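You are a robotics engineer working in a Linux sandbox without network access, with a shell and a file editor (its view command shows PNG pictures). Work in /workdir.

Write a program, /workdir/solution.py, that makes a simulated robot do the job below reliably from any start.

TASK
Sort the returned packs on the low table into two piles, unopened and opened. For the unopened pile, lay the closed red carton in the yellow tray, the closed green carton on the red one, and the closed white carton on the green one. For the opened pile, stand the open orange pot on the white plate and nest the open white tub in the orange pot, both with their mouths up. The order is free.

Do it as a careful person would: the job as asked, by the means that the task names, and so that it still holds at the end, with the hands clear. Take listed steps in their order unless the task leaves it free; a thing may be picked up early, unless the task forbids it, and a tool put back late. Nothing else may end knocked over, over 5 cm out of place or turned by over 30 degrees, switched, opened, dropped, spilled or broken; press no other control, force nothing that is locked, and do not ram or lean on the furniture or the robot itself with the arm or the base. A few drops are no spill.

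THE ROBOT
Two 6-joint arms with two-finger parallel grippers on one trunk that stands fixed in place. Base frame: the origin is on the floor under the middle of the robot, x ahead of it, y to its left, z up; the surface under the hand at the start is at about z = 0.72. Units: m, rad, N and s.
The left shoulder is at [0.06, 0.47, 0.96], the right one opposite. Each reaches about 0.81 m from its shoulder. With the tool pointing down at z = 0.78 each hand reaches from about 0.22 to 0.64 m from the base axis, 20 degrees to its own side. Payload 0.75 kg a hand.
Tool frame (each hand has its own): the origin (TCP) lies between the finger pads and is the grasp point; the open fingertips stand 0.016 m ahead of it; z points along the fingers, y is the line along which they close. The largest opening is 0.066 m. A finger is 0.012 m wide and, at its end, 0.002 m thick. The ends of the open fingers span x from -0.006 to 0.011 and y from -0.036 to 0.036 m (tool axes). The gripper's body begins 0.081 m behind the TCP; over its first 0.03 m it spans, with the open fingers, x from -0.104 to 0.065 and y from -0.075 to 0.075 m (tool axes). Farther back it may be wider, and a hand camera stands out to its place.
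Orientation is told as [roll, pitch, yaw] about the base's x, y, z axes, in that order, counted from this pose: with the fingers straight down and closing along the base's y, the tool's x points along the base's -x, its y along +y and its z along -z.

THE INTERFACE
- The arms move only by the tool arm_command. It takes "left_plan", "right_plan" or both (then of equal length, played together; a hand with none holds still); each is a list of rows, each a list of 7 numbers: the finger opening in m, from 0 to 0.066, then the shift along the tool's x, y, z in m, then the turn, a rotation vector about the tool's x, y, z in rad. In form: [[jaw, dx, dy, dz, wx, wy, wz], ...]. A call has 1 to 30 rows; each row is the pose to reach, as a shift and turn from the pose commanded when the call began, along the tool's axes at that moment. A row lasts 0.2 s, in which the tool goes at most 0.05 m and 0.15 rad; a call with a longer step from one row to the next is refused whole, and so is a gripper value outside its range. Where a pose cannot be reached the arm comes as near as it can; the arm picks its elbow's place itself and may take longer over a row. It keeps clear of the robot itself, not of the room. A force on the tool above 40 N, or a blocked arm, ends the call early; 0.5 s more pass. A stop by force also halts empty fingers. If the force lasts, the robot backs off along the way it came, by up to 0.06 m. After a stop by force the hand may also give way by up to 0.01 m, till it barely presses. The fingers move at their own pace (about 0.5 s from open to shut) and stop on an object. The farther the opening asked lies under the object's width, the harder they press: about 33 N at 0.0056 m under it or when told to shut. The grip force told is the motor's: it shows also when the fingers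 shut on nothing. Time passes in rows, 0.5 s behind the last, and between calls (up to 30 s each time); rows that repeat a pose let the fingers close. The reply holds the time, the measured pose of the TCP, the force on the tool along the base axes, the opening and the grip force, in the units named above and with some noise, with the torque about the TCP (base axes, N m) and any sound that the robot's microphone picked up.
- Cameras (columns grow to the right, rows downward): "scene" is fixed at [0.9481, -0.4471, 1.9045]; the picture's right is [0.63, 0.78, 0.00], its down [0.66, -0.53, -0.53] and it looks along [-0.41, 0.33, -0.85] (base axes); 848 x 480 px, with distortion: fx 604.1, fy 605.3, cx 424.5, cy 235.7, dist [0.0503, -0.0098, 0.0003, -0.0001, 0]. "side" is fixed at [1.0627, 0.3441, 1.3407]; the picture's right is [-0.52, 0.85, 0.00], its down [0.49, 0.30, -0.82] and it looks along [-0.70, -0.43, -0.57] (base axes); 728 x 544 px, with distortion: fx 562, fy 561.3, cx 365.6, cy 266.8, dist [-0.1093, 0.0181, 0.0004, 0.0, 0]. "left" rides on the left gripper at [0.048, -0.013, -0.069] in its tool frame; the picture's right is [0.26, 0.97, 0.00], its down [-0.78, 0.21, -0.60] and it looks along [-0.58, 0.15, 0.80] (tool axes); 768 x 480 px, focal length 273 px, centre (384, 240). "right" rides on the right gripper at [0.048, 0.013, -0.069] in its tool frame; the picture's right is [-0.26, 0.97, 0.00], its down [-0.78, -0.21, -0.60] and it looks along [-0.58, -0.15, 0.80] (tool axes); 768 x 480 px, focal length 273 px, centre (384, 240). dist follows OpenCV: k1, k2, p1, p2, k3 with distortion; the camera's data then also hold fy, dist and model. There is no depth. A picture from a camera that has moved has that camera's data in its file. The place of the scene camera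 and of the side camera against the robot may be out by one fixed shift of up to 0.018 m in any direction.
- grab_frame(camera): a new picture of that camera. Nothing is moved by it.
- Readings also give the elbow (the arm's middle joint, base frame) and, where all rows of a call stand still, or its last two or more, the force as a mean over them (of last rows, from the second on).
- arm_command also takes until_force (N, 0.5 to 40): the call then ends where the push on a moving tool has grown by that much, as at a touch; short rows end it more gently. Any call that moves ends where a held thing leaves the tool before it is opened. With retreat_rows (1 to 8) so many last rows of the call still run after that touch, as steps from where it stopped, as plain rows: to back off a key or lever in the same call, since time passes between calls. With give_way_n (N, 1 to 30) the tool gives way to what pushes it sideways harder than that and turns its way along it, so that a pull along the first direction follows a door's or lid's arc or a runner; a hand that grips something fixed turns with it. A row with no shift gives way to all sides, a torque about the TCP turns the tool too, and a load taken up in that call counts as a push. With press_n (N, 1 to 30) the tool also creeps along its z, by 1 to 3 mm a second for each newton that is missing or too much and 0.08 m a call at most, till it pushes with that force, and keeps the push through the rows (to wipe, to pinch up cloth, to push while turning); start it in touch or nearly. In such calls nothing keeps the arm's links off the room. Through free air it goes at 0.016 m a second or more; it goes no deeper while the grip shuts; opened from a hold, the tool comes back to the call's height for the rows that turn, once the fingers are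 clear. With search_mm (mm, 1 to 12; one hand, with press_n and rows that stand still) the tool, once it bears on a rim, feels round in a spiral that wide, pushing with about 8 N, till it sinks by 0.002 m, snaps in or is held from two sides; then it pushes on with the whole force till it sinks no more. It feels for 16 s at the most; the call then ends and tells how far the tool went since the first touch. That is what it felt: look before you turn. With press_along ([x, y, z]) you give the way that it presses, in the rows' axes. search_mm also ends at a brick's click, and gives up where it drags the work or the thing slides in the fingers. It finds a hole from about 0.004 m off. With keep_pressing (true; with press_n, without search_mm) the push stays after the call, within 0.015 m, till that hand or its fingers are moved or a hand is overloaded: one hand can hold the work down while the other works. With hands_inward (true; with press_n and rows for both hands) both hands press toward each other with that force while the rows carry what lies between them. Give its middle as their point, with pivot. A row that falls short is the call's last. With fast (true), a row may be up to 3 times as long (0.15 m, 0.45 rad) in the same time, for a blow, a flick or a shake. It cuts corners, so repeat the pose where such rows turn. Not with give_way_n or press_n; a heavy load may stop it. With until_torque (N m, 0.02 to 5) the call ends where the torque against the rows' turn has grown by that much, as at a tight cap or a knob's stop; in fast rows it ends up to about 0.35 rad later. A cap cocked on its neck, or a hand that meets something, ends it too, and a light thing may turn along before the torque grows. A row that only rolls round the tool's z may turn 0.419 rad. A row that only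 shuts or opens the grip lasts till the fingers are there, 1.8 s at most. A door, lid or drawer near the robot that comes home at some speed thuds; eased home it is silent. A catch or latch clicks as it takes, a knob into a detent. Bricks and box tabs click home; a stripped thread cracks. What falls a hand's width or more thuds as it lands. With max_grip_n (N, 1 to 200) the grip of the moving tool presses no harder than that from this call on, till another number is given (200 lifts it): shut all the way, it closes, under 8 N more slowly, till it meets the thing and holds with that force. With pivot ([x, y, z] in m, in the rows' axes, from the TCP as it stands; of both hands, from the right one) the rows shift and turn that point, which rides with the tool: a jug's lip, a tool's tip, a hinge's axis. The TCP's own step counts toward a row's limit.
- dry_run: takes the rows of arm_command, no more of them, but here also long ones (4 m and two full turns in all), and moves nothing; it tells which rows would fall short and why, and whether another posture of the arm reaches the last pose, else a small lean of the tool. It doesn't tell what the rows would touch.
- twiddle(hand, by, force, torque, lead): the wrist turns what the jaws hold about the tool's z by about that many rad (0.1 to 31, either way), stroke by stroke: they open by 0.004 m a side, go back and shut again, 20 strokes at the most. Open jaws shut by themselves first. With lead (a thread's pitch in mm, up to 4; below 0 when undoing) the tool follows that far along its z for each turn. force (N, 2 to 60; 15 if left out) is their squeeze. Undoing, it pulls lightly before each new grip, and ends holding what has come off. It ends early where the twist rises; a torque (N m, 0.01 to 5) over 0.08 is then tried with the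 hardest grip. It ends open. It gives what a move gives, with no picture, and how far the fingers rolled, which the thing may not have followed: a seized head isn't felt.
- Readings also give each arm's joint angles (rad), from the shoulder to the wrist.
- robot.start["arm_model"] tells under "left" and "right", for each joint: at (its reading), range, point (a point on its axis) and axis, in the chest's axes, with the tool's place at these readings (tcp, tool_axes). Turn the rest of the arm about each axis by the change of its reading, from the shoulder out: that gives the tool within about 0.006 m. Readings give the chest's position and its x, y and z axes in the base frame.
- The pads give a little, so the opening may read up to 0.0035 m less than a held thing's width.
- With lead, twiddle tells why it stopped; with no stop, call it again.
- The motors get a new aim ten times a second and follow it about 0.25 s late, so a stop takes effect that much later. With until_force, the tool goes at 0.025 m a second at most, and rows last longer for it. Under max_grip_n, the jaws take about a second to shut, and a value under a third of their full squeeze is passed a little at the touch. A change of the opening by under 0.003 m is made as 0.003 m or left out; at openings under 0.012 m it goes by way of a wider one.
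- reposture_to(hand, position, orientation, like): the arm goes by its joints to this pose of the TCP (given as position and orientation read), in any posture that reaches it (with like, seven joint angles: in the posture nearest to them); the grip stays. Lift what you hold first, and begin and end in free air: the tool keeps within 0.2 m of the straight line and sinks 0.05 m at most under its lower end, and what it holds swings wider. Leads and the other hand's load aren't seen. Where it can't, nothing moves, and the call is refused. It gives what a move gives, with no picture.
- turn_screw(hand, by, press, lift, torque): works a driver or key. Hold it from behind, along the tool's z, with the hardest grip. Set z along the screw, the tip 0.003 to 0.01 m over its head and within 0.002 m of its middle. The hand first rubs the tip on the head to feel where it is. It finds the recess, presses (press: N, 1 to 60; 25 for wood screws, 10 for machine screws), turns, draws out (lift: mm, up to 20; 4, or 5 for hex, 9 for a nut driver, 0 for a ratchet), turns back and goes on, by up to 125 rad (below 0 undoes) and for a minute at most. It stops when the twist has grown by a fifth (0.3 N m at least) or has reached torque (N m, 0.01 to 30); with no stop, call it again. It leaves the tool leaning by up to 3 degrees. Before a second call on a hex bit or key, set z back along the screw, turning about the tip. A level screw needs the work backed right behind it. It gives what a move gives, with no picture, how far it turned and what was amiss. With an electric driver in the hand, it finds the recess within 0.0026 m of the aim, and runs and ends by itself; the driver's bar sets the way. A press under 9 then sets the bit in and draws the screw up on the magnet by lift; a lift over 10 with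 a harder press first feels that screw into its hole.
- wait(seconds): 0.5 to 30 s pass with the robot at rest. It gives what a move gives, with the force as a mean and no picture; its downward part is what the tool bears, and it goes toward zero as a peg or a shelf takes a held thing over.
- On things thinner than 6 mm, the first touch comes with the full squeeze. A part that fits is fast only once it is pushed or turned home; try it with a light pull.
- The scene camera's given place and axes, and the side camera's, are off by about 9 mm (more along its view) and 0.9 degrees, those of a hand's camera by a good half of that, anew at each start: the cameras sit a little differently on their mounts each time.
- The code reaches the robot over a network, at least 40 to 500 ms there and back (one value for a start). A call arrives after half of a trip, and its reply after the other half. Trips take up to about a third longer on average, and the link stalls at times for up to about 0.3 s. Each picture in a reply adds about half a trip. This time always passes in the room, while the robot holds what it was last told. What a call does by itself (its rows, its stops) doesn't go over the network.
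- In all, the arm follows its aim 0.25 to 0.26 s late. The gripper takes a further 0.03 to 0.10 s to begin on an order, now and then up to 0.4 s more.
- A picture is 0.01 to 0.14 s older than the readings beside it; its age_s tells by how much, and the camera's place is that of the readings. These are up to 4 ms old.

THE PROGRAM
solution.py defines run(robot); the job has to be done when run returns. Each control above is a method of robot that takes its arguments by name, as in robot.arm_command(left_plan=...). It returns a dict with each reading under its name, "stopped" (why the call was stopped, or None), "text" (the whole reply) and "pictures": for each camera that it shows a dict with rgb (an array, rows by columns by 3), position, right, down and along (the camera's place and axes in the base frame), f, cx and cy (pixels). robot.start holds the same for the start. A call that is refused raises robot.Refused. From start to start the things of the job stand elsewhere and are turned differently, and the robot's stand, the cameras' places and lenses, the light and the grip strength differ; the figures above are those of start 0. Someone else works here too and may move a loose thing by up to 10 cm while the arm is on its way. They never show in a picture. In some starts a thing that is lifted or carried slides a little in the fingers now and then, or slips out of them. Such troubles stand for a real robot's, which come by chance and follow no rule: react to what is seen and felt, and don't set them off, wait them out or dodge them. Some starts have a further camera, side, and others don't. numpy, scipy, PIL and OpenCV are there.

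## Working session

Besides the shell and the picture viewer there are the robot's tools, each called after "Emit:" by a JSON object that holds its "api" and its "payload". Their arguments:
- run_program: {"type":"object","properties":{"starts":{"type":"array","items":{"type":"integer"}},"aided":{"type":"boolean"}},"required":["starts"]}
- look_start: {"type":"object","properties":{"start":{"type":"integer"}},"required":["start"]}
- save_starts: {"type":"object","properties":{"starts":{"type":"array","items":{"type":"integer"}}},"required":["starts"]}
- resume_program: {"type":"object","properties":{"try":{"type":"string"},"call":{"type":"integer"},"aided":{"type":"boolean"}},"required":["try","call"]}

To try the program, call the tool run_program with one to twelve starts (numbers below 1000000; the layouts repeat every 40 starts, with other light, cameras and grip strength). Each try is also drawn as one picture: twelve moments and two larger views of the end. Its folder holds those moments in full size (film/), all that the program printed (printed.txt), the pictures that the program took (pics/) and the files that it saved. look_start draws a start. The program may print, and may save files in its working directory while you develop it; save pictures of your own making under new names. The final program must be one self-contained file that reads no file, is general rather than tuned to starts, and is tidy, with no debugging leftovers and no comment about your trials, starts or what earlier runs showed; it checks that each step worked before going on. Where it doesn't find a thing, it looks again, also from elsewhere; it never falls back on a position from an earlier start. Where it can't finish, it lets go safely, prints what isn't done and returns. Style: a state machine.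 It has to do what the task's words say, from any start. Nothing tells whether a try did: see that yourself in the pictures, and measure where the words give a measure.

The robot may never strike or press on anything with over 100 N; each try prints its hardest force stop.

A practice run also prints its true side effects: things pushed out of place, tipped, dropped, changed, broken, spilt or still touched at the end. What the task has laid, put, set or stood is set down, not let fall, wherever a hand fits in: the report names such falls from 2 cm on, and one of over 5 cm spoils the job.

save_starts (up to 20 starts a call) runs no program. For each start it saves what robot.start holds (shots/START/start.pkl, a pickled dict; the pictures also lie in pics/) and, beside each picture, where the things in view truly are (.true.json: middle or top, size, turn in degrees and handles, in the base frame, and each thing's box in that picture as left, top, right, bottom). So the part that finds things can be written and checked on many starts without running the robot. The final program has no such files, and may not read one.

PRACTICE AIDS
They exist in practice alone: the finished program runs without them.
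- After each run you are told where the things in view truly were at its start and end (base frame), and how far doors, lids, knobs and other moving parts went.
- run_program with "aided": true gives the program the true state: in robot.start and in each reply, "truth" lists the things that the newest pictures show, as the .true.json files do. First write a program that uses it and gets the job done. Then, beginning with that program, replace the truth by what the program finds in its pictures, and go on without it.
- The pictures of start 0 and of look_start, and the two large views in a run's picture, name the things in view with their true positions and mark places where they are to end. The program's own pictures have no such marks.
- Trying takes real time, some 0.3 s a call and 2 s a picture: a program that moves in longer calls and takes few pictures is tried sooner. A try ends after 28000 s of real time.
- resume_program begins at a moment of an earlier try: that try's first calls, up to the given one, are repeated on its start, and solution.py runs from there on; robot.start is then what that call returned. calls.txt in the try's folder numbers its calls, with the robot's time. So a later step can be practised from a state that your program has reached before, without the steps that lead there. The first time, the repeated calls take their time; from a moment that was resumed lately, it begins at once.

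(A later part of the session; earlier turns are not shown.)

```bash
cd /workdir/dev; cat parts/0_head.py parts/1_shapes.py parts/8_job.py
```

```text
"""Sort the returned packs into an unopened pile and an opened pile.

The program is a state machine (class Job).  It finds the things by fitting their outlines to
the pictures, plans a grasp that suits both the pick and the place, steers the last centimetres
with the hand's camera, and checks every step before it takes the next one.
"""
import copy
import itertools
from dataclasses import dataclass
from enum import Enum, auto

import cv2
import numpy as np
from scipy.linalg import block_diag
from scipy.optimize import minimize
from scipy.sparse.csgraph import dijkstra
from scipy.spatial.transform import Rotation
from scipy.stats import qmc

PILES = (("plate", "pot", "tub"), ("tray", "red", "green", "white"))
LABELS = {"plate": "white plate", "pot": "orange pot", "tub": "white tub", "tray": "yellow tray",
          "red": "red carton", "green": "green carton", "white": "white carton"}
TABLE_Z = 0.72
HANDS = ("left", "right")
SIDE = {"left": 1.0, "right": -1.0}
JAW_OPEN = 0.066
GRIP_POINT = np.array([0.004, 0.0, 0.008])


# ---------------------------------------------------------------------------------------------
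# Poses (4 x 4 matrices)
# ---------------------------------------------------------------------------------------------

def make_pose(position=(0.0, 0.0, 0.0), rotation=None):
    pose = np.eye(4)
    pose[:3, 3] = position
    if rotation is not None:
        pose[:3, :3] = rotation
    return pose


def turn(vector):
    return Rotation.from_rotvec(vector).as_matrix()


def turn_vector(rotation):
    return Rotation.from_matrix(rotation).as_rotvec()


def upright(x, y, z, yaw=0.0):
    c, s = np.cos(yaw), np.sin(yaw)
    return np.array([[c, -s, 0, x], [s, c, 0, y], [0, 0, 1, z], [0, 0, 0, 1.0]])


def inverse(pose):
    return make_pose(-pose[:3, :3].T @ pose[:3, 3], pose[:3, :3].T)


def apply(pose, points):
    """The points as one pose carries them, or as each of an array of poses does."""
    if pose.ndim == 3:
        return points @ pose[:, :3, :3].transpose(0, 2, 1) + pose[:, None, :3, 3]
    return np.asarray(points) @ pose[:3, :3].T + pose[:3, 3]


def nudged(pose, twist):
    """The pose shifted by twist[:3] and turned about its own origin by twist[3:]."""
    return make_pose(pose[:3, 3] + twist[:3], turn(twist[3:]) @ pose[:3, :3])


def difference(pose, other):
    """The twist that nudges other onto pose."""
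    return np.r_[pose[:3, 3] - other[:3, 3], turn_vector(pose[:3, :3] @ other[:3, :3].T)]


def shifted(pose, shift):
    return make_pose(pose[:3, 3] + shift, pose[:3, :3])


def raised(pose, height):
    return shifted(pose, (0.0, 0.0, height))


def yaw_of(pose):
    return np.arctan2(pose[1, 0] - pose[0, 1], pose[0, 0] + pose[1, 1])


def tilt_of(pose):
    return np.arccos(np.clip(pose[2, 2], -1.0, 1.0))


def apart(pose, other):
    """The level distance between two poses."""
    return np.linalg.norm(pose[:2, 3] - other[:2, 3])


def unit(vectors):
    return vectors / np.maximum(np.linalg.norm(vectors, axis=-1, keepdims=True), 1e-12)


def ramp(value, zero, one):
    return np.clip((value - zero) / (one - zero), 0.0, 1.0)


# ---------------------------------------------------------------------------------------------
# The things.  Each has its origin in the middle of its foot, x along its length and z up.
# edges(eye) gives the points of the edges that face a camera, their directions, and their kinds.
# ---------------------------------------------------------------------------------------------

OUTLINE, FOOT, CREASE = range(3)


def segment(start, end, kind, count):
    start, end = np.asarray(start, float), np.asarray(end, float)
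    steps = (np.arange(count) + 0.75) / (count + 0.5)
    return (start + steps[:, None] * (end - start), np.tile(unit(end - start), (count, 1)),
            np.full(count, kind))


def joined(parts):
    return tuple(np.concatenate(column) for column in zip(*parts))


def circle(count):
    angles = np.arange(count) * 2 * np.pi / count
    return np.c_[np.cos(angles), np.sin(angles), np.zeros(count)]


class Box:
    """A carton or, with a floor, an open tray."""
    is_round = False

    def __init__(self, length, width, height, floor=None, taper=0.0):
        self.length, self.width, self.height = length, width, height
        self.is_open = floor is not None
        self.seat = floor if self.is_open else height
        self.half = np.array([length, width]) / 2
        self.radius = np.linalg.norm(self.half)
        signs = np.array([[1, -1], [1, 1], [-1, 1], [-1, -1]])
        self.top = np.c_[signs * self.half, np.full(4, height)]
        self.foot = np.c_[signs * (self.half - taper), np.zeros(4)]
        self.hull = np.r_[self.top, self.foot]
        self.normals = np.cross(np.roll(self.top, -1, 0) - self.top, self.top - self.foot)

    def edges(self, eye):
        facing = ((eye - self.top) * self.normals).sum(1) > 0
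        from_above = eye[2] > self.height
        parts = []
        for i in range(4):
            j = (i + 1) % 4
            if facing[i] or from_above:
                kind = CREASE if facing[i] and from_above else OUTLINE
                parts.append(segment(self.top[i], self.top[j], kind, 10 + 4 * (i % 2)))
            if facing[i]:
                parts.append(segment(self.foot[i], self.foot[j], FOOT, 10 + 4 * (i % 2)))
            if facing[i] or facing[i - 1]:
                kind = CREASE if facing[i] and facing[i - 1] else OUTLINE
                parts.append(segment(self.foot[i], self.top[i], kind, 7))
        return joined(parts)

    def crossing(self, origins, rays):
        """Where rays enter and leave the footprint, as fractions of their length."""
        safe = np.where(np.abs(rays[:, :2]) < 1e-9, 1e-9, rays[:, :2])
        first, second = (-self.half - origins[:, :2]) / safe, (self.half - origins[:, :2]) / safe
        return np.minimum(first, second).max(1), np.maximum(first, second).min(1)

    def outside(self, points):
        """The signed level distance of points from the footprint."""
        over = np.abs(points[..., :2]) - self.half
        return np.linalg.norm(np.maximum(over, 0), axis=-1) + np.minimum(over.max(-1), 0)


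class Cup:
    """A round, open thing: pot, tub or plate."""
    is_round = True
    is_open = True

    def __init__(self, radius, foot_radius, height, floor):
        self.radius, self.foot_radius, self.height, self.seat = radius, foot_radius, height, floor
        self.top = circle(16) * radius + [0, 0, height]
        self.foot = circle(16) * foot_radius
        self.hull = np.r_[self.top, self.foot]

    def edges(self, eye):
        ring = circle(64)
        along = np.cross([0, 0, 1], ring)
        flare = (self.radius - self.foot_radius) / self.height
        rim = ring * self.radius + [0, 0, self.height]
        if flare > 1:
            return rim, along, np.full(len(rim), OUTLINE)
        reach = self.foot_radius + flare * eye[2]
        facing = ring @ eye > reach
        parts = [(rim, along, np.where(facing, CREASE, OUTLINE)),
                 (ring[facing] * self.foot_radius, along[facing], np.full(facing.sum(), FOOT))]
        if 0 < facing.sum() < len(ring):
            bearing, spread = np.arctan2(eye[1], eye[0]), np.arccos(reach / np.hypot(*eye[:2]))
            for angle in (bearing - spread, bearing + spread):
                out = np.array([np.cos(angle), np.sin(angle), 0.0])
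                parts.append(segment(out * self.foot_radius,
                                     out * self.radius + [0, 0, self.height], OUTLINE, 12))
        return joined(parts)

    def crossing(self, origins, rays):
        a = np.maximum((rays[:, :2] ** 2).sum(1), 1e-12)
        b = (rays[:, :2] * origins[:, :2]).sum(1)
        square = b * b - a * ((origins[:, :2] ** 2).sum(1) - self.radius ** 2)
        root = np.sign(square) * np.sqrt(np.abs(square))
        return (-b - root) / a, (-b + root) / a

    def outside(self, points):
        return np.linalg.norm(points[..., :2], axis=-1) - self.radius


SHAPES = {
    "tray": Box(0.199, 0.139, 0.045, floor=0.003, taper=0.003),
    "pot": Cup(0.0495, 0.0450, 0.060, floor=0.004),
    "red": Box(0.090, 0.045, 0.030),
    "green": Box(0.070, 0.050, 0.040),
    "plate": Cup(0.0996, 0.060, 0.020, floor=0.006),
    "tub": Cup(0.0436, 0.0403, 0.070, floor=0.030),
    "white": Box(0.080, 0.040, 0.060),
}

# The cordless drill that stands on the table, as boxes (x from, x to, half width, z from, z to):
# its bulk, and its purple parts, and the dark ones that may hide them.
DRILL_BULK = [(-0.070, 0.050, 0.039, 0.0, 0.080), (-0.065, 0.012, 0.022, 0.080, 0.180),
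              (-0.126, -0.088, 0.027, 0.178, 0.238), (-0.088, 0.070, 0.033, 0.173, 0.245),
              (-0.075, 0.015, 0.025, 0.245, 0.258), (0.070, 0.155, 0.020, 0.190, 0.230)]
DRILL_PURPLE = [(-0.059, 0.040, 0.032, 0.060, 0.072), (-0.036, -0.014, 0.011, 0.080, 0.183),
                (-0.086, 0.028, 0.023, 0.197, 0.230), (-0.061, 0.008, 0.012, 0.238, 0.255)]
DRILL_BLACK = [(-0.123, -0.086, 0.022, 0.183, 0.233), (-0.055, -0.036, 0.013, 0.097, 0.161),
               (0.030, 0.085, 0.020, 0.190, 0.230)]


def spread(level, height, tilt, yaw):
    """A covariance of the six twist components."""
    return np.diag(np.array([level, level, height, tilt, tilt, yaw]) ** 2)


@dataclass
class Thing:
    name: str
    shape: object
    pose: np.ndarray

    def at(self, pose):
        return Thing(self.name, self.shape, pose)

    def distance(self, points):
        """How far points are from the thing; the tray counts by its walls alone."""
        local = apply(inverse(self.pose), points)
        level = self.shape.outside(local)
        above = np.maximum(local[..., 2] - self.shape.height, -local[..., 2])
        if self.name == "tray":
            level = np.maximum(level, -0.004 - level)
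        return np.hypot(np.maximum(level, 0), np.maximum(above, 0)) + np.minimum(np.maximum(level, above), 0)

    @property
    def seat(self):
        """The height at which another thing rests in or on this one."""
        return self.pose[2, 3] + self.shape.seat

    def hides(self, points, eye):
        """Which of the points the thing hides from the eye."""
        shape, local = self.shape, inverse(self.pose)
        origins = apply(local, points)
        rays = apply(local, eye) - origins
        enter, leave = shape.crossing(origins, rays)
        z_enter = origins[:, 2] + np.maximum(enter, 0) * rays[:, 2]
        z_leave = origins[:, 2] + np.minimum(leave, 1) * rays[:, 2]
        hidden = ((leave > np.maximum(enter, 0)) & (enter < 1) & (np.maximum(z_enter, z_leave) > 0)
                  & (np.minimum(z_enter, z_leave) < shape.height - 0.001))
        if shape.is_open:
            within = (enter < 0) & (origins[:, 2] > 0)
            hidden &= ~within | (z_leave < shape.height)
        return hidden


def drill_parts(pose):
    return [Thing("drill", Box(x_to - x_from, 2 * half, z_to - z_from),
                  pose @ upright((x_from + x_to) / 2, 0.0, z_from))
            for x_from, x_to, half, z_from, z_to in DRILL_BULK]


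# ---------------------------------------------------------------------------------------------
# The job
# ---------------------------------------------------------------------------------------------

SQUEEZE = {"red": 15, "green": 15, "white": 15, "pot": 30, "tub": 30}
MOST_TROUBLES = 14
MOST_MOVES = 24


class State(Enum):
    SURVEY = auto()
    REVIEW = auto()
    SEARCH = auto()
    CHOOSE = auto()
    APPROACH = auto()
    GRASP = auto()
    LIFT = auto()
    CARRY = auto()
    ALIGN = auto()
    SET_DOWN = auto()
    RELEASE = auto()
    RECOVER = auto()
    FINISH = auto()
    DONE = auto()


class Job:
    """The state machine.  Each state is the method of its name, and returns the next state."""

    def __init__(self, robot):
        self.robot = robot
        self.arms = {hand: Arm(robot, hand) for hand in HANDS}
        self.room = Map(robot, self.arms)
        self.planner = Planner(self.room)
        self.move = self.arm = self.offset = self.way_out = None
        self.troubles = self.moves = self.searches = 0

    def run(self):
        state = State.SURVEY
        while state is not State.DONE:
            try:
                state = getattr(self, state.name.lower())()
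            except (Trouble, self.robot.Refused) as trouble:
                print(f"{state.name}: {trouble}")
                self.troubles += 1
                state = State.RECOVER if self.troubles < MOST_TROUBLES else State.FINISH

    # --- Looking -----------------------------------------------------------------------------

    def survey(self):
        """Raise the hands, find where their cameras sit, and find the things and the drill."""
        for arm in self.arms.values():
            wide = arm.picture()
            arm.follow([raised(arm.pose, max(0.02, 1.12 - arm.pose[2, 3]))], jaw=0.03)
            arm.set_jaw(0.03)
            arm.mount = calibrate_mount([(wide, JAW_OPEN), (arm.picture(), arm.gap)], arm.mount)
            arm.set_jaw(JAW_OPEN)
        first, *other_fixed = self.room.cameras
        for camera in (first, *HANDS, *other_fixed):
            self.room.scan(camera, afresh=camera != first)
        self.room.find_drill(list(self.room.views.values()))
        return State.REVIEW

    def review(self):
        """With both arms out of the way, check the whole table."""
        for arm in self.arms.values():
            self.rest(arm)
        self.room.review((*self.room.cameras, *HANDS))
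        self.room.find_drill(list(self.room.views.values()))
        return State.SEARCH if self.room.missing() and self.searches < 4 else State.CHOOSE

    def search(self):
        """Look for what is missing from several places over the table."""
        self.searches += 1
        lost = [self.room.lost[name].pose[:2, 3] for name in self.room.missing() if name in self.room.lost]
        for x, y in [place - [0.1, 0.0] for place in lost] + [(0.42, 0.0), (0.32, 0.2), (0.32, -0.2), (0.5, 0.25), (0.5, -0.25)]:
            arm = self.arms["left" if y > 0 else "right"]
            poses = np.array([make_pose((np.clip(x, 0.27, 0.55), y, z), TOOL_DOWN) for z in (0.92, 0.98, 1.04, 1.1)])
            poses = poses[(arm.strain(poses) < 1) & (self.planner.clearance(arm, poses, JAW_OPEN) > 0.04)]
            if len(poses) and self.room.missing():
                self.rest(self.other(arm))
                self.travel(arm, poses[0])
                self.room.scan(arm.hand)
        return State.REVIEW

    def confirm(self, name):
        """Look at a thing, with the working hand's camera and, if need be, with the others."""
        reports = []
        for camera in (self.arm.hand, *self.room.cameras, self.other(self.arm).hand):
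            reports.append(self.room.look(camera).get(name, (0.0, 0.0)))
            if verdict(reports):
                return
        if verdict(reports) is False:
            self.room.lose(name)
            raise Trouble(f"the {LABELS[name]} isn't where it was")

    # --- Deciding ----------------------------------------------------------------------------

    def is_done(self, name, base):
        if not self.room.rests_on(name, base):
            return False
        thing, under = self.room.things[name], self.room.things[base]
        if base == "tray":
            return under.shape.outside(apply(inverse(under.pose) @ thing.pose, thing.shape.foot)).max() < 0
        return apart(thing.pose, under.pose) < (0.022 if base == "plate" else 0.014)

    def left_to_do(self):
        """For each pile, the pairs of thing and base from the first that isn't in place."""
        return [list(itertools.dropwhile(lambda pair: self.is_done(*pair), zip(pile[1:], pile))) for pile in PILES]

    def choose(self):
        """Pick the next move: the pile of the opened packs first, unless the other is much easier."""
        options = []
        for steps in self.left_to_do():
            if steps and set(steps[0]) <= set(self.room.things) and not (options and options[0].price < 3):
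                options = sorted(options + self.planner.options(*steps[0]), key=lambda move: move.price)
        self.move = next(filter(self.planner.routable, options[:10]), None)
        self.moves += 1
        if self.move is None or self.moves > MOST_MOVES:
            return State.FINISH
        self.arm = self.move.take.arm
        return State.APPROACH

    # --- Taking a thing ----------------------------------------------------------------------

    def grasp_pose(self, back=0.0):
        take = self.move.take
        return backed(levelled(self.room.things[take.name].pose) @ take.stance, back, take.slant)

    def aim_at_grasp(self, back, within):
        """Look and correct until the tool stands where it should, back metres before the grasp."""
        take = self.move.take
        for _ in range(4):
            self.confirm(take.name)
            off = difference(self.grasp_pose(back), self.arm.pose)
            if np.linalg.norm(off[:3]) < within and np.linalg.norm(off[3:]) < 12 * within:
                return
            if np.linalg.norm(off[:3]) > 0.025 or np.linalg.norm(off[3:]) > 0.3:
                break
            self.arm.settle(self.grasp_pose(back), within / 2)
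        raise Trouble(f"the hand didn't line up with the {LABELS[take.name]}")

    def approach(self):
        take = self.move.take
        self.arm.set_jaw(take.jaw)
        self.travel(self.arm, self.grasp_pose(HOVER), look=True)
        self.way_out = self.arm.pose
        self.aim_at_grasp(HOVER, 0.005)
        self.arm.settle(self.grasp_pose(0.04), 0.002)
        self.aim_at_grasp(0.04, 0.003)
        return State.GRASP

    def grasp(self):
        take, arm = self.move.take, self.arm
        if arm.feel_to(self.grasp_pose()) > 0.004:
            raise Trouble(f"the fingers met something before the {LABELS[take.name]}")
        self.aim_at_grasp(0.0, 0.003)
        arm.set_jaw(0.0, SQUEEZE[take.name])
        self.room.take(take.name, arm)
        self.room.held.pose = inverse(take.grip) @ take.stance @ self.room.held.pose
        if not self.fingers_hold():
            raise Trouble(f"the fingers missed the {LABELS[take.name]}")
        return State.LIFT

    def fingers_hold(self):
        shape = self.room.held.shape
        return 0.0015 < self.arm.gap < 0.012 if shape.is_round else -0.006 < self.arm.gap - shape.width < 0.009

    def check_hold(self):
        """Make sure that the thing is in the fingers, and measure how it sits there."""
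        if not self.fingers_hold():
            raise Trouble(f"the {LABELS[self.room.held.name]} has slipped out")
        self.room.refit_held()

    def lift(self):
        """Raise the thing a little.  If it has slid to the fingertips, put it back to take it anew."""
        room, self.way_out = self.room, None
        stood = levelled(room.carried.pose)
        self.arm.settle(lifted(self.arm.pose, LIFT), 0.003)
        self.check_hold()
        if apply(inverse(room.held.pose), GRIP_POINT)[2] < room.held.shape.height:
            return State.CARRY
        self.move.base, self.offset, self.way_out = None, stood, self.arm.pose
        return State.SET_DOWN

    # --- Setting it down ---------------------------------------------------------------------

    def place_pose(self, height=0.0):
        """The tool's pose that puts the held thing so high over its seat."""
        base = levelled(self.room.things[self.move.base].pose) if self.move.base else np.eye(4)
        return lifted(base @ self.offset @ inverse(self.room.held.pose), height)

    def carry(self):
        move, room = self.move, self.room
        if move.base:
            move.seat = self.planner.seat_for_held(move.base) if move.base in room.things else None
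        if move.seat is None:
            move.base, move.seat = None, self.planner.seat_for_held(None)
            if move.seat is None:
                return State.FINISH
        self.offset = inverse(levelled(room.things[move.base].pose)) @ move.seat if move.base else move.seat
        if move.base:
            above = self.place_pose(DROP_IN[move.base])
            self.travel(self.arm, self.planner.lookout(room.views[self.arm.hand], above, move.base))
            self.confirm(move.base)
            self.check_hold()
        self.travel(self.arm, self.place_pose(DROP_IN[move.base]))
        return State.ALIGN

    def align(self):
        """Bring the held thing right over its seat, as the hand's camera and the others see it."""
        base = self.move.base
        for _ in range(4):
            self.arm.settle(self.place_pose(DROP_IN[base]), 0.0012)
            self.check_hold()
            if base:
                self.confirm(base)
            off = difference(self.place_pose(DROP_IN[base]), self.arm.pose)
            if np.linalg.norm(off[:3]) < 0.003 and np.linalg.norm(off[3:]) < 0.04:
                self.way_out = self.arm.pose
                return State.SET_DOWN
        raise Trouble(f"the {LABELS[self.room.held.name]} didn't line up with its place")

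    def set_down(self):
        """Lower the thing until it bears, and make sure that it is its seat that it bears on."""
        room = self.room
        short = self.arm.feel_to(self.place_pose(-0.003), 0.004)
        if short > 0.006 or not self.fingers_hold():
            self.check_hold()
            short = self.arm.pose[2, 3] - self.place_pose()[2, 3]
        if short > 0.010:
            raise Trouble(f"the {LABELS[room.held.name]} met something {short:.3f} m over its place")
        return State.RELEASE

    def release(self):
        arm, room = self.arm, self.room
        name = room.held.name
        arm.set_jaw(release_gap(room.held.shape), arm.squeeze)
        room.let_go()
        self.way_out = self.planner.way_out(arm, name)
        arm.settle(line(arm.pose, self.way_out, 8)[0], 0.004)
        arm.follow([self.way_out], 0.012)
        self.way_out = None
        arm.set_jaw(JAW_OPEN)
        self.confirm(name)
        return State.REVIEW

    # --- When things go wrong, and the end ---------------------------------------------------

    def recover(self):
        """Get clear of what was touched; go on with a thing that is still held, or look afresh."""
        arm, room = self.arm, self.room
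        if room.held and not self.fingers_hold():
            name, jaw = room.held.name, self.move.take.jaw
            room.let_go()
            room.lose(name)
            arm.set_jaw(jaw)
            if self.way_out is None:
                self.way_out = self.planner.way_out(arm, name)
        way_out, self.way_out = self.way_out, None
        if way_out is not None:
            arm.follow([way_out], 0.012)
        if not room.held:
            return State.REVIEW
        room.review((*room.cameras, *HANDS))
        return State.CARRY

    def finish(self):
        """Put down what is held, clear the hands, and tell what isn't done."""
        steps = [self.put_down] * bool(self.room.held) + [lambda arm=arm: self.rest(arm) for arm in self.arms.values()]
        for step in steps:
            try:
                step()
            except (Trouble, self.robot.Refused) as trouble:
                print(f"FINISH: {trouble}")
        undone = [f"{LABELS[name]} on the {LABELS[base]}" for steps in self.left_to_do() for name, base in steps]
        print("Not done: " + "; ".join(undone) if undone else "Both piles stand.")
        return State.DONE

    def put_down(self):
        """Lower the held thing where it is until it bears on something, and let go."""
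        arm, held = self.arm, self.room.held
        arm.feel_to(lifted(arm.pose, TABLE_Z - 0.003 - apply(arm.pose @ held.pose, held.shape.hull)[:, 2].min()))
        arm.set_jaw(release_gap(held.shape))
        self.room.let_go()
        arm.follow([self.planner.way_out(arm, held.name)], 0.012)

    # --- Getting about -----------------------------------------------------------------------

    def other(self, arm):
        return next(each for each in self.arms.values() if each is not arm)

    def rest(self, arm):
        pose = self.planner.resting_pose(arm)
        if np.linalg.norm(difference(pose, arm.pose)[:3]) > 0.05:
            self.travel(arm, pose)
        if arm.jaw < JAW_OPEN:
            arm.set_jaw(JAW_OPEN)

    def travel(self, arm, goal, look=False):
        """Take a free way to a pose; with look, stop before the last stretch to see where the hand is."""
        load = load_balls(self.room.held) if self.room.holder is arm else None
        way = self.planner.route(arm, arm.pose, goal, arm.gap, load)
        if way is None:
            raise Trouble(f"the {arm.hand} arm has no free way")
        for pose in way:
            left = np.linalg.norm(pose[:3, 3] - arm.pose[:3, 3])
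            if look and pose is way[-1]:
                if left > 0.1:
                    arm.follow([nudged(pose, difference(arm.pose, pose) * 0.08 / left)])
                self.room.look(arm.hand)
            arm.follow([pose], 0.03 if load is None else 0.02)


def run(robot):
    Job(robot).run()
```

```bash
cd /workdir/dev; cat parts/5_arm.py parts/6_map.py
```

```text
# ---------------------------------------------------------------------------------------------
# Moving an arm
# ---------------------------------------------------------------------------------------------

# Half the angle by which each joint's command has to swing back before the joint follows.
PLAY = np.array([0.002, 0.017, 0.006, 0.002, 0.004, 0.002])


# Balls (x, y, z, radius) that cover a finger, y counted outward from its face, and the hand's body.
FINGER_BALLS = np.array([
    [7, 0, 12, 3], [9, 3, 2, 4], [10, 7, -8, 5], [12, 12, -19, 5], [16, 17, -30, 6], [18, 22, -41, 6],
    [19, 23, -53, 7], [15, 30, -67, 9], [0, 0, 12, 3], [-3, 3, 2, 4], [-6, 7, -9, 5], [-11, 12, -22, 6],
    [-15, 18, -36, 8], [-18, 21, -51, 9], [-16, 30, -67, 9], [0, 12, -28, 9], [0, 19, -50, 12]]) / 1000
BODY_BALLS = np.array([[0, -48, -86, 27], [0, -18, -90, 29], [0, 18, -90, 29], [0, 48, -86, 27],
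                       [54, -14, -77, 14], [54, 14, -77, 14], [-46, 0, -118, 24], [-86, -8, -116, 31],
                       [-86, 8, -116, 31], [0, 0, -122, 37], [0, 0, -162, 38]]) / 1000

# Balls along the links, from their outer ends: share of the length, and radius.
FOREARM_BALLS = np.c_[np.linspace(0, 1, 11), np.array([38, 36, 34, 33, 27, 25, 25, 25, 27, 30, 34]) / 1000]
UPPER_ARM_BALLS = np.c_[np.linspace(0.12, 1, 7), np.full(7, 0.038)]


class Trouble(Exception):
    """A step didn't go as it should."""


def line(start, end, count):
    """Poses along the straight way from start (left out) to end."""
    twist = difference(end, start)
    shares, poses = np.arange(1, count + 1)[:, None] / count, np.tile(start, (count, 1, 1))
    poses[:, :3, 3] += shares * twist[:3]
    poses[:, :3, :3] = turn(shares * twist[3:]) @ start[:3, :3]
    return poses


def steps_between(start, end, shift, angle):
    twist = difference(end, start)
    return int(max(np.linalg.norm(twist[:3]) / shift, np.linalg.norm(twist[3:]) / angle)) + 1


class Arm:
    """An arm, steered in true poses: it allows for the error of its readings and for friction.

    The error is linear in a vector that the cameras keep up to date (see Map): offsets of the
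    joints, turns about the wrist's axes, a twist of the tool, and a part that holds only nearby.
    """
    ERROR_SPREAD = np.r_[[0.004] * 5, [0.025] * 2, [0.003] * 3, 0.035, 0.035, 0.05,
                         [0.002] * 3, [0.008] * 3]

    def __init__(self, robot, hand):
        self.robot, self.hand = robot, hand
        self.kinematics = Kinematics(hand, robot.start)
        self.error = np.zeros(len(self.ERROR_SPREAD))
        self.way = np.zeros(6)
        self.note(robot.start)
        self.aim, self.jaw, self.squeeze = self.reading, JAW_OPEN, 200
        self.nominal_mount = inverse(self.reading) @ camera_pose(self.picture())
        self.mount = self.nominal_mount

    def note(self, reply):
        angles = Rotation.from_euler("xyz", reply[f"{self.hand}_orientation"])
        self.reading = make_pose(reply[f"{self.hand}_position"], angles.as_matrix() @ TOOL_DOWN)
        self.gap = reply[f"{self.hand}_finger_gap"]

    def picture(self):
        return self.robot.grab_frame(camera=self.hand)["pictures"][self.hand]

    def error_rows(self, reading):
        """The twist from read to true pose for each unit of the error vector."""
        jacobian = self.kinematics.jacobian(self.kinematics.joints(reading))
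        wrist = jacobian[:, 3:5] * np.repeat([0, 1], 3)[:, None]
        return np.c_[jacobian[:, :5], wrist, np.kron(np.eye(2), reading[:3, :3]), np.eye(6)]

    @property
    def pose(self):
        return nudged(self.reading, self.error_rows(self.reading) @ self.error)

    @property
    def lead(self):
        """By how much each joint's command is ahead of its reading."""
        return self.kinematics.joints(self.aim) - self.kinematics.joints(self.reading)

    def as_read(self, poses):
        """What the arm will read at these true poses."""
        offset = inverse(self.pose) @ self.reading
        return poses @ offset

    def reading_at(self, pose):
        return nudged(pose, -self.error_rows(self.as_read(pose)) @ self.error)

    def balls(self, poses, gap, load=None):
        """For each pose, the balls that cover the load, the fingers, the hand and the arm."""
        own = [np.c_[finger_points(FINGER_BALLS[:, :3], side, gap), FINGER_BALLS[:, 3]] for side in (-1, 1)]
        own = np.concatenate(([load] if load is not None else []) + own + [BODY_BALLS])
        centres = apply(poses, own[:, :3])
        kinematics, readings = self.kinematics, self.as_read(poses)
        wrists = readings[:, None, :3, 3] - kinematics.hand * readings[:, None, :3, 2]
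        elbows = kinematics.chain(kinematics.solve(readings)[0])[0][:, None]
        centres = np.concatenate([centres, wrists + FOREARM_BALLS[:, :1] * (elbows - wrists),
                                  elbows + UPPER_ARM_BALLS[:, :1] * (kinematics.shoulder - elbows)], axis=1)
        return centres, np.r_[own[:, 3], FOREARM_BALLS[:, 1], UPPER_ARM_BALLS[:, 1]]

    def strain(self, poses):
        return self.kinematics.strain(*self.kinematics.solve(self.as_read(poses)))

    @property
    def bulk(self):
        """The balls that cover the arm as it stands."""
        centres, radii = self.balls(self.pose[None], self.gap)
        return np.c_[centres[0], radii]

    def send(self, aims, jaw):
        """Command a run of poses, in as many calls as it takes."""
        self.jaw = jaw
        for first in range(0, len(aims), 30):
            chunk = aims[first:first + 30]
            rows = [[float(v) for v in (jaw, *step[:3, 3], *turn_vector(step[:3, :3]))]
                    for step in inverse(self.aim) @ chunk]
            reply = self.robot.arm_command(**{f"{self.hand}_plan": rows}, max_grip_n=self.squeeze)
            self.note(reply)
            self.aim = chunk[-1]
            if reply["stopped"] or "short" in reply["text"]:
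                self.aim, self.way = self.reading, np.zeros(6)
                raise Trouble(f"the {self.hand} arm stopped: {reply['stopped'] or 'out of reach'}")

    def follow(self, poses, pace=0.03, jaw=None):
        """Go through true poses, at most pace metres a row."""
        kinematics, last, dense = self.kinematics, self.reading, []
        for pose in poses:
            target = self.reading_at(pose)
            dense += list(line(last, target, steps_between(last, target, pace, min(0.11, 6 * pace))))
            last = target
        lead, way, turned, commands = self.lead, self.way, kinematics.joints(self.reading), []
        for row in kinematics.solve(np.array(dense))[0]:
            moving = np.abs(row - turned) > 0.0015
            way = np.where(moving, np.sign(row - turned), way)
            turned = np.where(moving, row, turned)
            commands.append(row + lead + PLAY * (way - self.way))
        aims, last = [], self.aim
        for aim in kinematics.chain(np.array(commands))[1]:
            aims += list(line(last, aim, steps_between(last, aim, 0.048, 0.14)))
            last = aim
        self.way = way
        self.send(np.array(aims + [last]), self.jaw if jaw is None else jaw)

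    def settle(self, pose, within=0.001, pace=0.012):
        """Go to a pose and correct what is left over.  Returns how far off the tool stays."""
        for _ in range(6):
            self.follow([pose], pace)
            left = difference(pose, self.pose)
            off = max(np.linalg.norm(left[:3]), 0.08 * np.linalg.norm(left[3:]))
            if off < within:
                break
        return off

    def feel_to(self, pose, step=0.005):
        """Go straight to a pose in short steps.  Returns how far before it the tool was held up.

        A tool that is held up stays where it is, but stops pressing.
        """
        kinematics, start, lag = self.kinematics, self.pose, 0.0
        heading = unit(pose[:3, 3] - start[:3, 3])
        for target in line(start, pose, steps_between(start, pose, step, 0.05)):
            if lag < 0.002:
                free_lead, free_way = self.lead, self.way
            self.follow([target], step)
            lag = max(0.0, 0.6 * lag + (target[:3, 3] - self.pose[:3, 3]) @ heading)
            if lag > 0.010:
                eased = kinematics.pose(kinematics.joints(self.reading) + free_lead)
                self.send(line(self.aim, eased, 3), self.jaw)
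                self.way = free_way
                return (pose[:3, 3] - self.pose[:3, 3]) @ heading
        return 0.0

    def set_jaw(self, jaw, squeeze=200):
        self.squeeze = squeeze
        self.send(np.array([self.aim] * 3), jaw)


# ---------------------------------------------------------------------------------------------
# What is known of the room: one Kalman filter over the things, the cameras and the arms' errors
# ---------------------------------------------------------------------------------------------

LOOSE = spread(0.03, 0.0005, 0.002, 0.15)
SET_DOWN = spread(0.004, 0.001, 0.005, 0.06)
GRIPPED = spread(0.003, 0.003, 0.05, 0.05)
CREEP = spread(0.0005, 1e-5, 1e-5, 0.006)

# Twists by which a held thing may have shifted about the grip point, in the tool's axes.
SLIPS = np.array([np.zeros(6)] + [size * np.eye(6)[axis] for axis, sizes in (
    (0, (-0.009, 0.009)), (2, (-0.014, -0.007, 0.007, 0.014, 0.021)), (3, (-0.12, 0.12)),
    (4, (-0.45, -0.2, 0.2, 0.45)), (5, (-0.2, 0.2))) for size in sizes])


def lying_ways(shape):
    """The shapes that a thing can have at rest, the present one first."""
    if shape.is_open:
        return [shape]
    a, b, c = sorted((shape.length, shape.width, shape.height))
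    return sorted([Box(c, b, a), Box(c, a, b), Box(b, a, c)], key=lambda box: box.height != shape.height)


def area_around(pose, reach):
    return np.array([pose[:2, 3] - reach, pose[:2, 3] + reach])


def verdict(reports):
    """Whether pairs of support and visible share bear a thing out; None if they don't tell."""
    if any(share > 0.2 and borne > SURE for borne, share in reports):
        return True
    return False if any(share > 0.3 and borne < 0.4 for borne, share in reports) else None


class Map:
    def __init__(self, robot, arms):
        self.robot, self.arms = robot, arms
        fixed = [name for name in robot.start["pictures"] if name not in HANDS]
        self.cameras = {name: camera_pose(robot.start["pictures"][name]) for name in fixed}
        doubts = {hand: np.diag(Arm.ERROR_SPREAD ** 2) for hand in HANDS}
        doubts.update({name: spread(0.011, 0.011, 0.01, 0.01) for name in fixed})
        doubts.update({name: LOOSE for name in SHAPES})
        ends = np.cumsum([len(doubt) for doubt in doubts.values()])
        self.slots = {key: np.arange(end - len(doubts[key]), end) for key, end in zip(doubts, ends)}
        self.doubt = block_diag(*doubts.values())
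        self.looked_from = {hand: arms[hand].reading for hand in HANDS}
        self.things, self.lost, self.drill = {}, {}, []
        self.held = self.holder = None
        self.ground, self.views, self.drill_pose = [], {}, None

    def standing(self, but=()):
        return [thing for name, thing in self.things.items() if name not in but]

    def rests_on(self, name, base):
        """Whether a thing is on or in another, however far from its middle."""
        if name == base or name not in self.things or base not in self.things:
            return False
        thing, under = self.things[name], self.things[base]
        place = apply(inverse(under.pose), thing.pose[:3, 3])
        return abs(place[2] - under.shape.seat) < 0.009 and under.shape.outside(place) < 0

    def reset(self, key, doubt):
        slot = self.slots[key]
        self.doubt[slot, :] = self.doubt[:, slot] = 0
        self.doubt[np.ix_(slot, slot)] = doubt

    def loosen(self, key, doubt):
        slot = self.slots[key][-len(doubt):]
        self.doubt[np.ix_(slot, slot)] += doubt

    def put(self, thing, doubt):
        self.things[thing.name] = thing
        if thing.pose[2, 3] < TABLE_Z + 0.002:
            self.ground += list(apply(thing.pose, thing.shape.foot)[:, :2])
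        self.lost.pop(thing.name, None)
        self.reset(thing.name, doubt)

    def lose(self, name):
        if name in self.things:
            self.lost[name] = self.things.pop(name)

    def take(self, name, arm):
        thing = self.things.pop(name)
        self.held, self.holder = thing.at(inverse(arm.pose) @ thing.pose), arm
        self.reset(name, GRIPPED)
        self.loosen(arm.hand, spread(0.001, 0.002, 0.01, 0.005))

    def level_under(self, pose):
        """The height of what a thing would come to rest on."""
        return max([TABLE_Z] + [base.seat for base in self.standing() if base.seat < pose[2, 3] + 0.012
                                and base.shape.outside(apply(inverse(base.pose), pose[:3, 3])) < 0])

    @property
    def carried(self):
        """The held thing at its place in the room."""
        return self.held.at(self.holder.pose @ self.held.pose)

    def let_go(self):
        thing = self.carried
        self.loosen(self.holder.hand, spread(0.001, 0.002, 0.01, 0.005))
        self.held = self.holder = None
        self.put(thing.at(upright(*thing.pose[:2, 3], self.level_under(thing.pose), yaw_of(thing.pose))), SET_DOWN)

    def view(self, camera):
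        """A new picture, at the pose that the filter expects."""
        picture = self.robot.grab_frame(camera=camera)["pictures"][camera]
        if camera in HANDS:
            arm = self.arms[camera]
            arm.reading = camera_pose(picture) @ inverse(arm.nominal_mount)
        for hand in HANDS:
            self.age_error(hand, 0.04 if hand == camera else 0.0)
        if camera in HANDS:
            view = View(picture, arm.pose, arm.mount, arm.gap)
        else:
            self.loosen(camera, spread(0.001, 0.001, 0.001, 0.001))
            view = View(picture, self.cameras[camera], np.eye(4))
        view.balls = np.concatenate([self.arms[hand].bulk for hand in HANDS if hand != camera])
        self.views[camera] = view
        return view

    def age_error(self, hand, least):
        """Forget the part of an arm's error that held only where the arm was before."""
        arm, nearby = self.arms[hand], self.slots[hand][-6:]
        moved = difference(arm.reading, self.looked_from[hand])
        self.looked_from[hand] = arm.reading
        kept = np.exp(-least - np.linalg.norm(moved[:3]) / 0.3 - np.linalg.norm(moved[3:]) / 1.5)
        arm.error[-6:] *= kept
        self.doubt[nearby, :] *= kept
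        self.doubt[:, nearby] *= kept
        self.loosen(hand, np.diag(Arm.ERROR_SPREAD[-6:] ** 2) * (1 - kept ** 2))

    def placed(self):
        """All known things at their places in the room, the held one included."""
        return self.standing() + ([self.carried] if self.held else [])

    def rows_of(self, key):
        """How the pose in the room of a camera's carrier or of a thing hangs on the filter's state."""
        rows = np.zeros((6, len(self.doubt)))
        if key in HANDS:
            rows[:, self.slots[key]] = self.arms[key].error_rows(self.arms[key].reading)
        elif self.held and key == self.held.name:
            axes = self.holder.pose[:3, :3]
            rows = self.rows_of(self.holder.hand)
            rows[:3] += np.cross(rows[3:].T, axes @ self.held.pose[:3, 3]).T
            rows[:, self.slots[key]] = np.kron(np.eye(2), axes)
        else:
            rows[:, self.slots[key]] = np.eye(6)
        return rows

    def match(self, camera, view, starts=()):
        """Fit the known things to a view and learn from those that the picture bears out.

        starts are things as a search found them in this view.  Returns, for each thing that
        should show, its support and the share of its edges in view.
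        """
        known, expected = {thing.name: thing for thing in self.placed()}, view.carrier
        for name in known:
            self.loosen(name, CREEP if name in self.things else GRIPPED * (0.5 if camera == self.holder.hand else 0.02))
        hiders = list(known.values()) + self.drill
        names = [name for name in known if outline_of(view, known[name], hiders).share > 0.12]
        begin = {**known, **{thing.name: thing for thing in starts}}

        def attempt(names, things, reaches):
            rows = np.concatenate([self.rows_of(key) for key in [camera] + names])
            priors = [expected] + [known[name].pose for name in names]
            others = [thing for thing in hiders if thing.name not in names]
            things, doubt = fit(view, things, priors, rows @ self.doubt @ rows.T, others, reaches)
            seen = {thing.name: support(view, thing, things + others) for thing in things}
            drift = [difference(*pair) for pair in zip([view.carrier] + [t.pose for t in things], priors)]
            return seen, things, view.carrier, rows, np.concatenate(drift), doubt

        def merit(result):
            seen, _, _, rows, drift, _ = result
            surprise = drift @ np.linalg.solve(rows @ self.doubt @ rows.T, drift)
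            return sum(np.sqrt(share) * max(borne - 0.3, 0) for borne, share in seen.values()) - 0.002 * surprise

        results = []
        for reaches in ((8, 6, 4, 3, 2), (18, 12, 8, 5, 3, 2), (32, 22, 14, 8, 5, 3, 2)):
            view.carrier = expected
            results.append(attempt(names, [begin[name] for name in names], reaches))
        result = max(results, key=merit)
        seen = result[0]
        good = [thing for thing in result[1] if seen[thing.name][0] > SURE - 0.08]
        if len(good) < len(names):
            view.carrier = result[2] if good else expected
            result = attempt([thing.name for thing in good], good, (6, 4, 3, 2))
        view.carrier = result[2]
        self.learn(*result[3:])
        return {**seen, **result[0]}

    def learn(self, rows, drift, doubt):
        """Carry what a fit found over to all that the filter holds."""
        before = rows @ self.doubt @ rows.T
        gain = np.linalg.solve(before, rows @ self.doubt).T
        change = gain @ drift
        self.doubt -= gain @ (before - doubt) @ gain.T
        self.doubt = (self.doubt + self.doubt.T) / 2
        for hand, arm in self.arms.items():
            arm.error += change[self.slots[hand]]
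        for name, pose in self.cameras.items():
            self.cameras[name] = nudged(pose, change[self.slots[name]])
        for thing in self.standing() + [self.held] * bool(self.held):
            thing.pose = nudged(thing.pose, change[self.slots[thing.name]])

    def look(self, camera):
        return self.match(camera, self.view(camera))

    def find(self, name, view):
        """Search a view for a thing: on the table and on other things, in each way it can lie."""
        others = [thing for thing in self.placed() + self.drill if thing.name != name]
        last = self.lost.get(name)
        if last is None:
            return search(view, name, SHAPES[name], others, TABLE_Z, lean=0.03)
        levels = [(TABLE_Z, np.clip(area_around(last.pose, 0.16), *WORKSPACE))]
        if name not in ("tray", "plate"):
            levels += [(base.seat, area_around(base.pose, base.shape.radius))
                       for base in self.standing() if apart(base.pose, last.pose) < 0.25]
        best = None
        for choices in (levels, [(TABLE_Z, WORKSPACE)]):
            for shape in lying_ways(last.shape):
                for z, area in choices:
                    found = search(view, name, shape, others, z, area)
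                    if found and (best is None or found[0] > best[0]):
                        best = found
                if best and best[0] > 0.75:
                    return best
        return best

    def scan(self, camera, afresh=False):
        """Take a picture, check the known things in it and search it for the missing ones.

        With afresh, the known things are searched for as well, for a camera not yet tied in.
        """
        view, starts = self.view(camera), []
        for thing in self.standing() if afresh else ():
            found = search(view, thing.name, thing.shape, starts, thing.pose[2, 3],
                           area_around(thing.pose, 0.09), lean=0.06)
            if found:
                twist = (yaw_of(found[1].pose) - yaw_of(thing.pose) + np.pi / 2) % np.pi - np.pi / 2
                yaw = yaw_of(thing.pose) + (0 if thing.shape.is_round else twist)
                starts.append(thing.at(upright(*found[1].pose[:3, 3], yaw)))
        seen = self.match(camera, view, starts)
        return self.match(camera, view) if self.seek(view) else seen

    def missing(self):
        return [name for name in SHAPES if name not in [thing.name for thing in self.placed()]]

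    def seek(self, view):
        """Search a view for the missing things.  Returns whether it showed any."""
        missing = self.missing()
        for name in missing:
            found = self.find(name, view)
            if found:
                self.put(found[1], LOOSE)
        return self.missing() != missing

    def review(self, cameras):
        """Check all things with several cameras, and search for those that aren't where they were."""
        reports = [self.look(camera) for camera in cameras]
        for name in list(self.things):
            if verdict([report[name] for report in reports if name in report]) is False:
                self.lose(name)
        for camera in cameras:
            if self.missing() and self.seek(self.views[camera]):
                for each in cameras:
                    self.match(each, self.views[each])

    def find_drill(self, views):
        pose = find_drill(views, self.drill_pose)
        if pose is not None:
            self.drill_pose, self.drill = pose, drill_parts(pose)

    def refit_held(self):
        """Find how the held thing sits in the fingers, even if it has slid.  Returns its support."""
        held, hand = self.held, self.holder.hand
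        view = self.view(hand)
        doubt, best = block_diag(spread(1e-5, 1e-5, 1e-5, 1e-5), spread(0.004, 0.004, 0.1, 0.1)), (0.0, None)
        for slip in SLIPS:
            pose = view.carrier @ nudged(make_pose(GRIP_POINT), slip) @ make_pose(-GRIP_POINT) @ held.pose
            (thing,), _ = fit(view, [held.at(pose)], [view.carrier, pose], doubt, [], (32, 20, 12, 7, 4, 2))
            borne, share = support(view, thing, [])
            merit = np.sqrt(share) * (borne - 0.3) * (0.9 if slip.any() else 1.0)
            if borne > SURE and merit > best[0]:
                best = (merit, thing)
        if best[1]:
            held.pose = inverse(view.carrier) @ best[1].pose
            self.reset(held.name, GRIPPED)
        return self.match(hand, view).get(held.name, (0.0, 0.0))[0]
```

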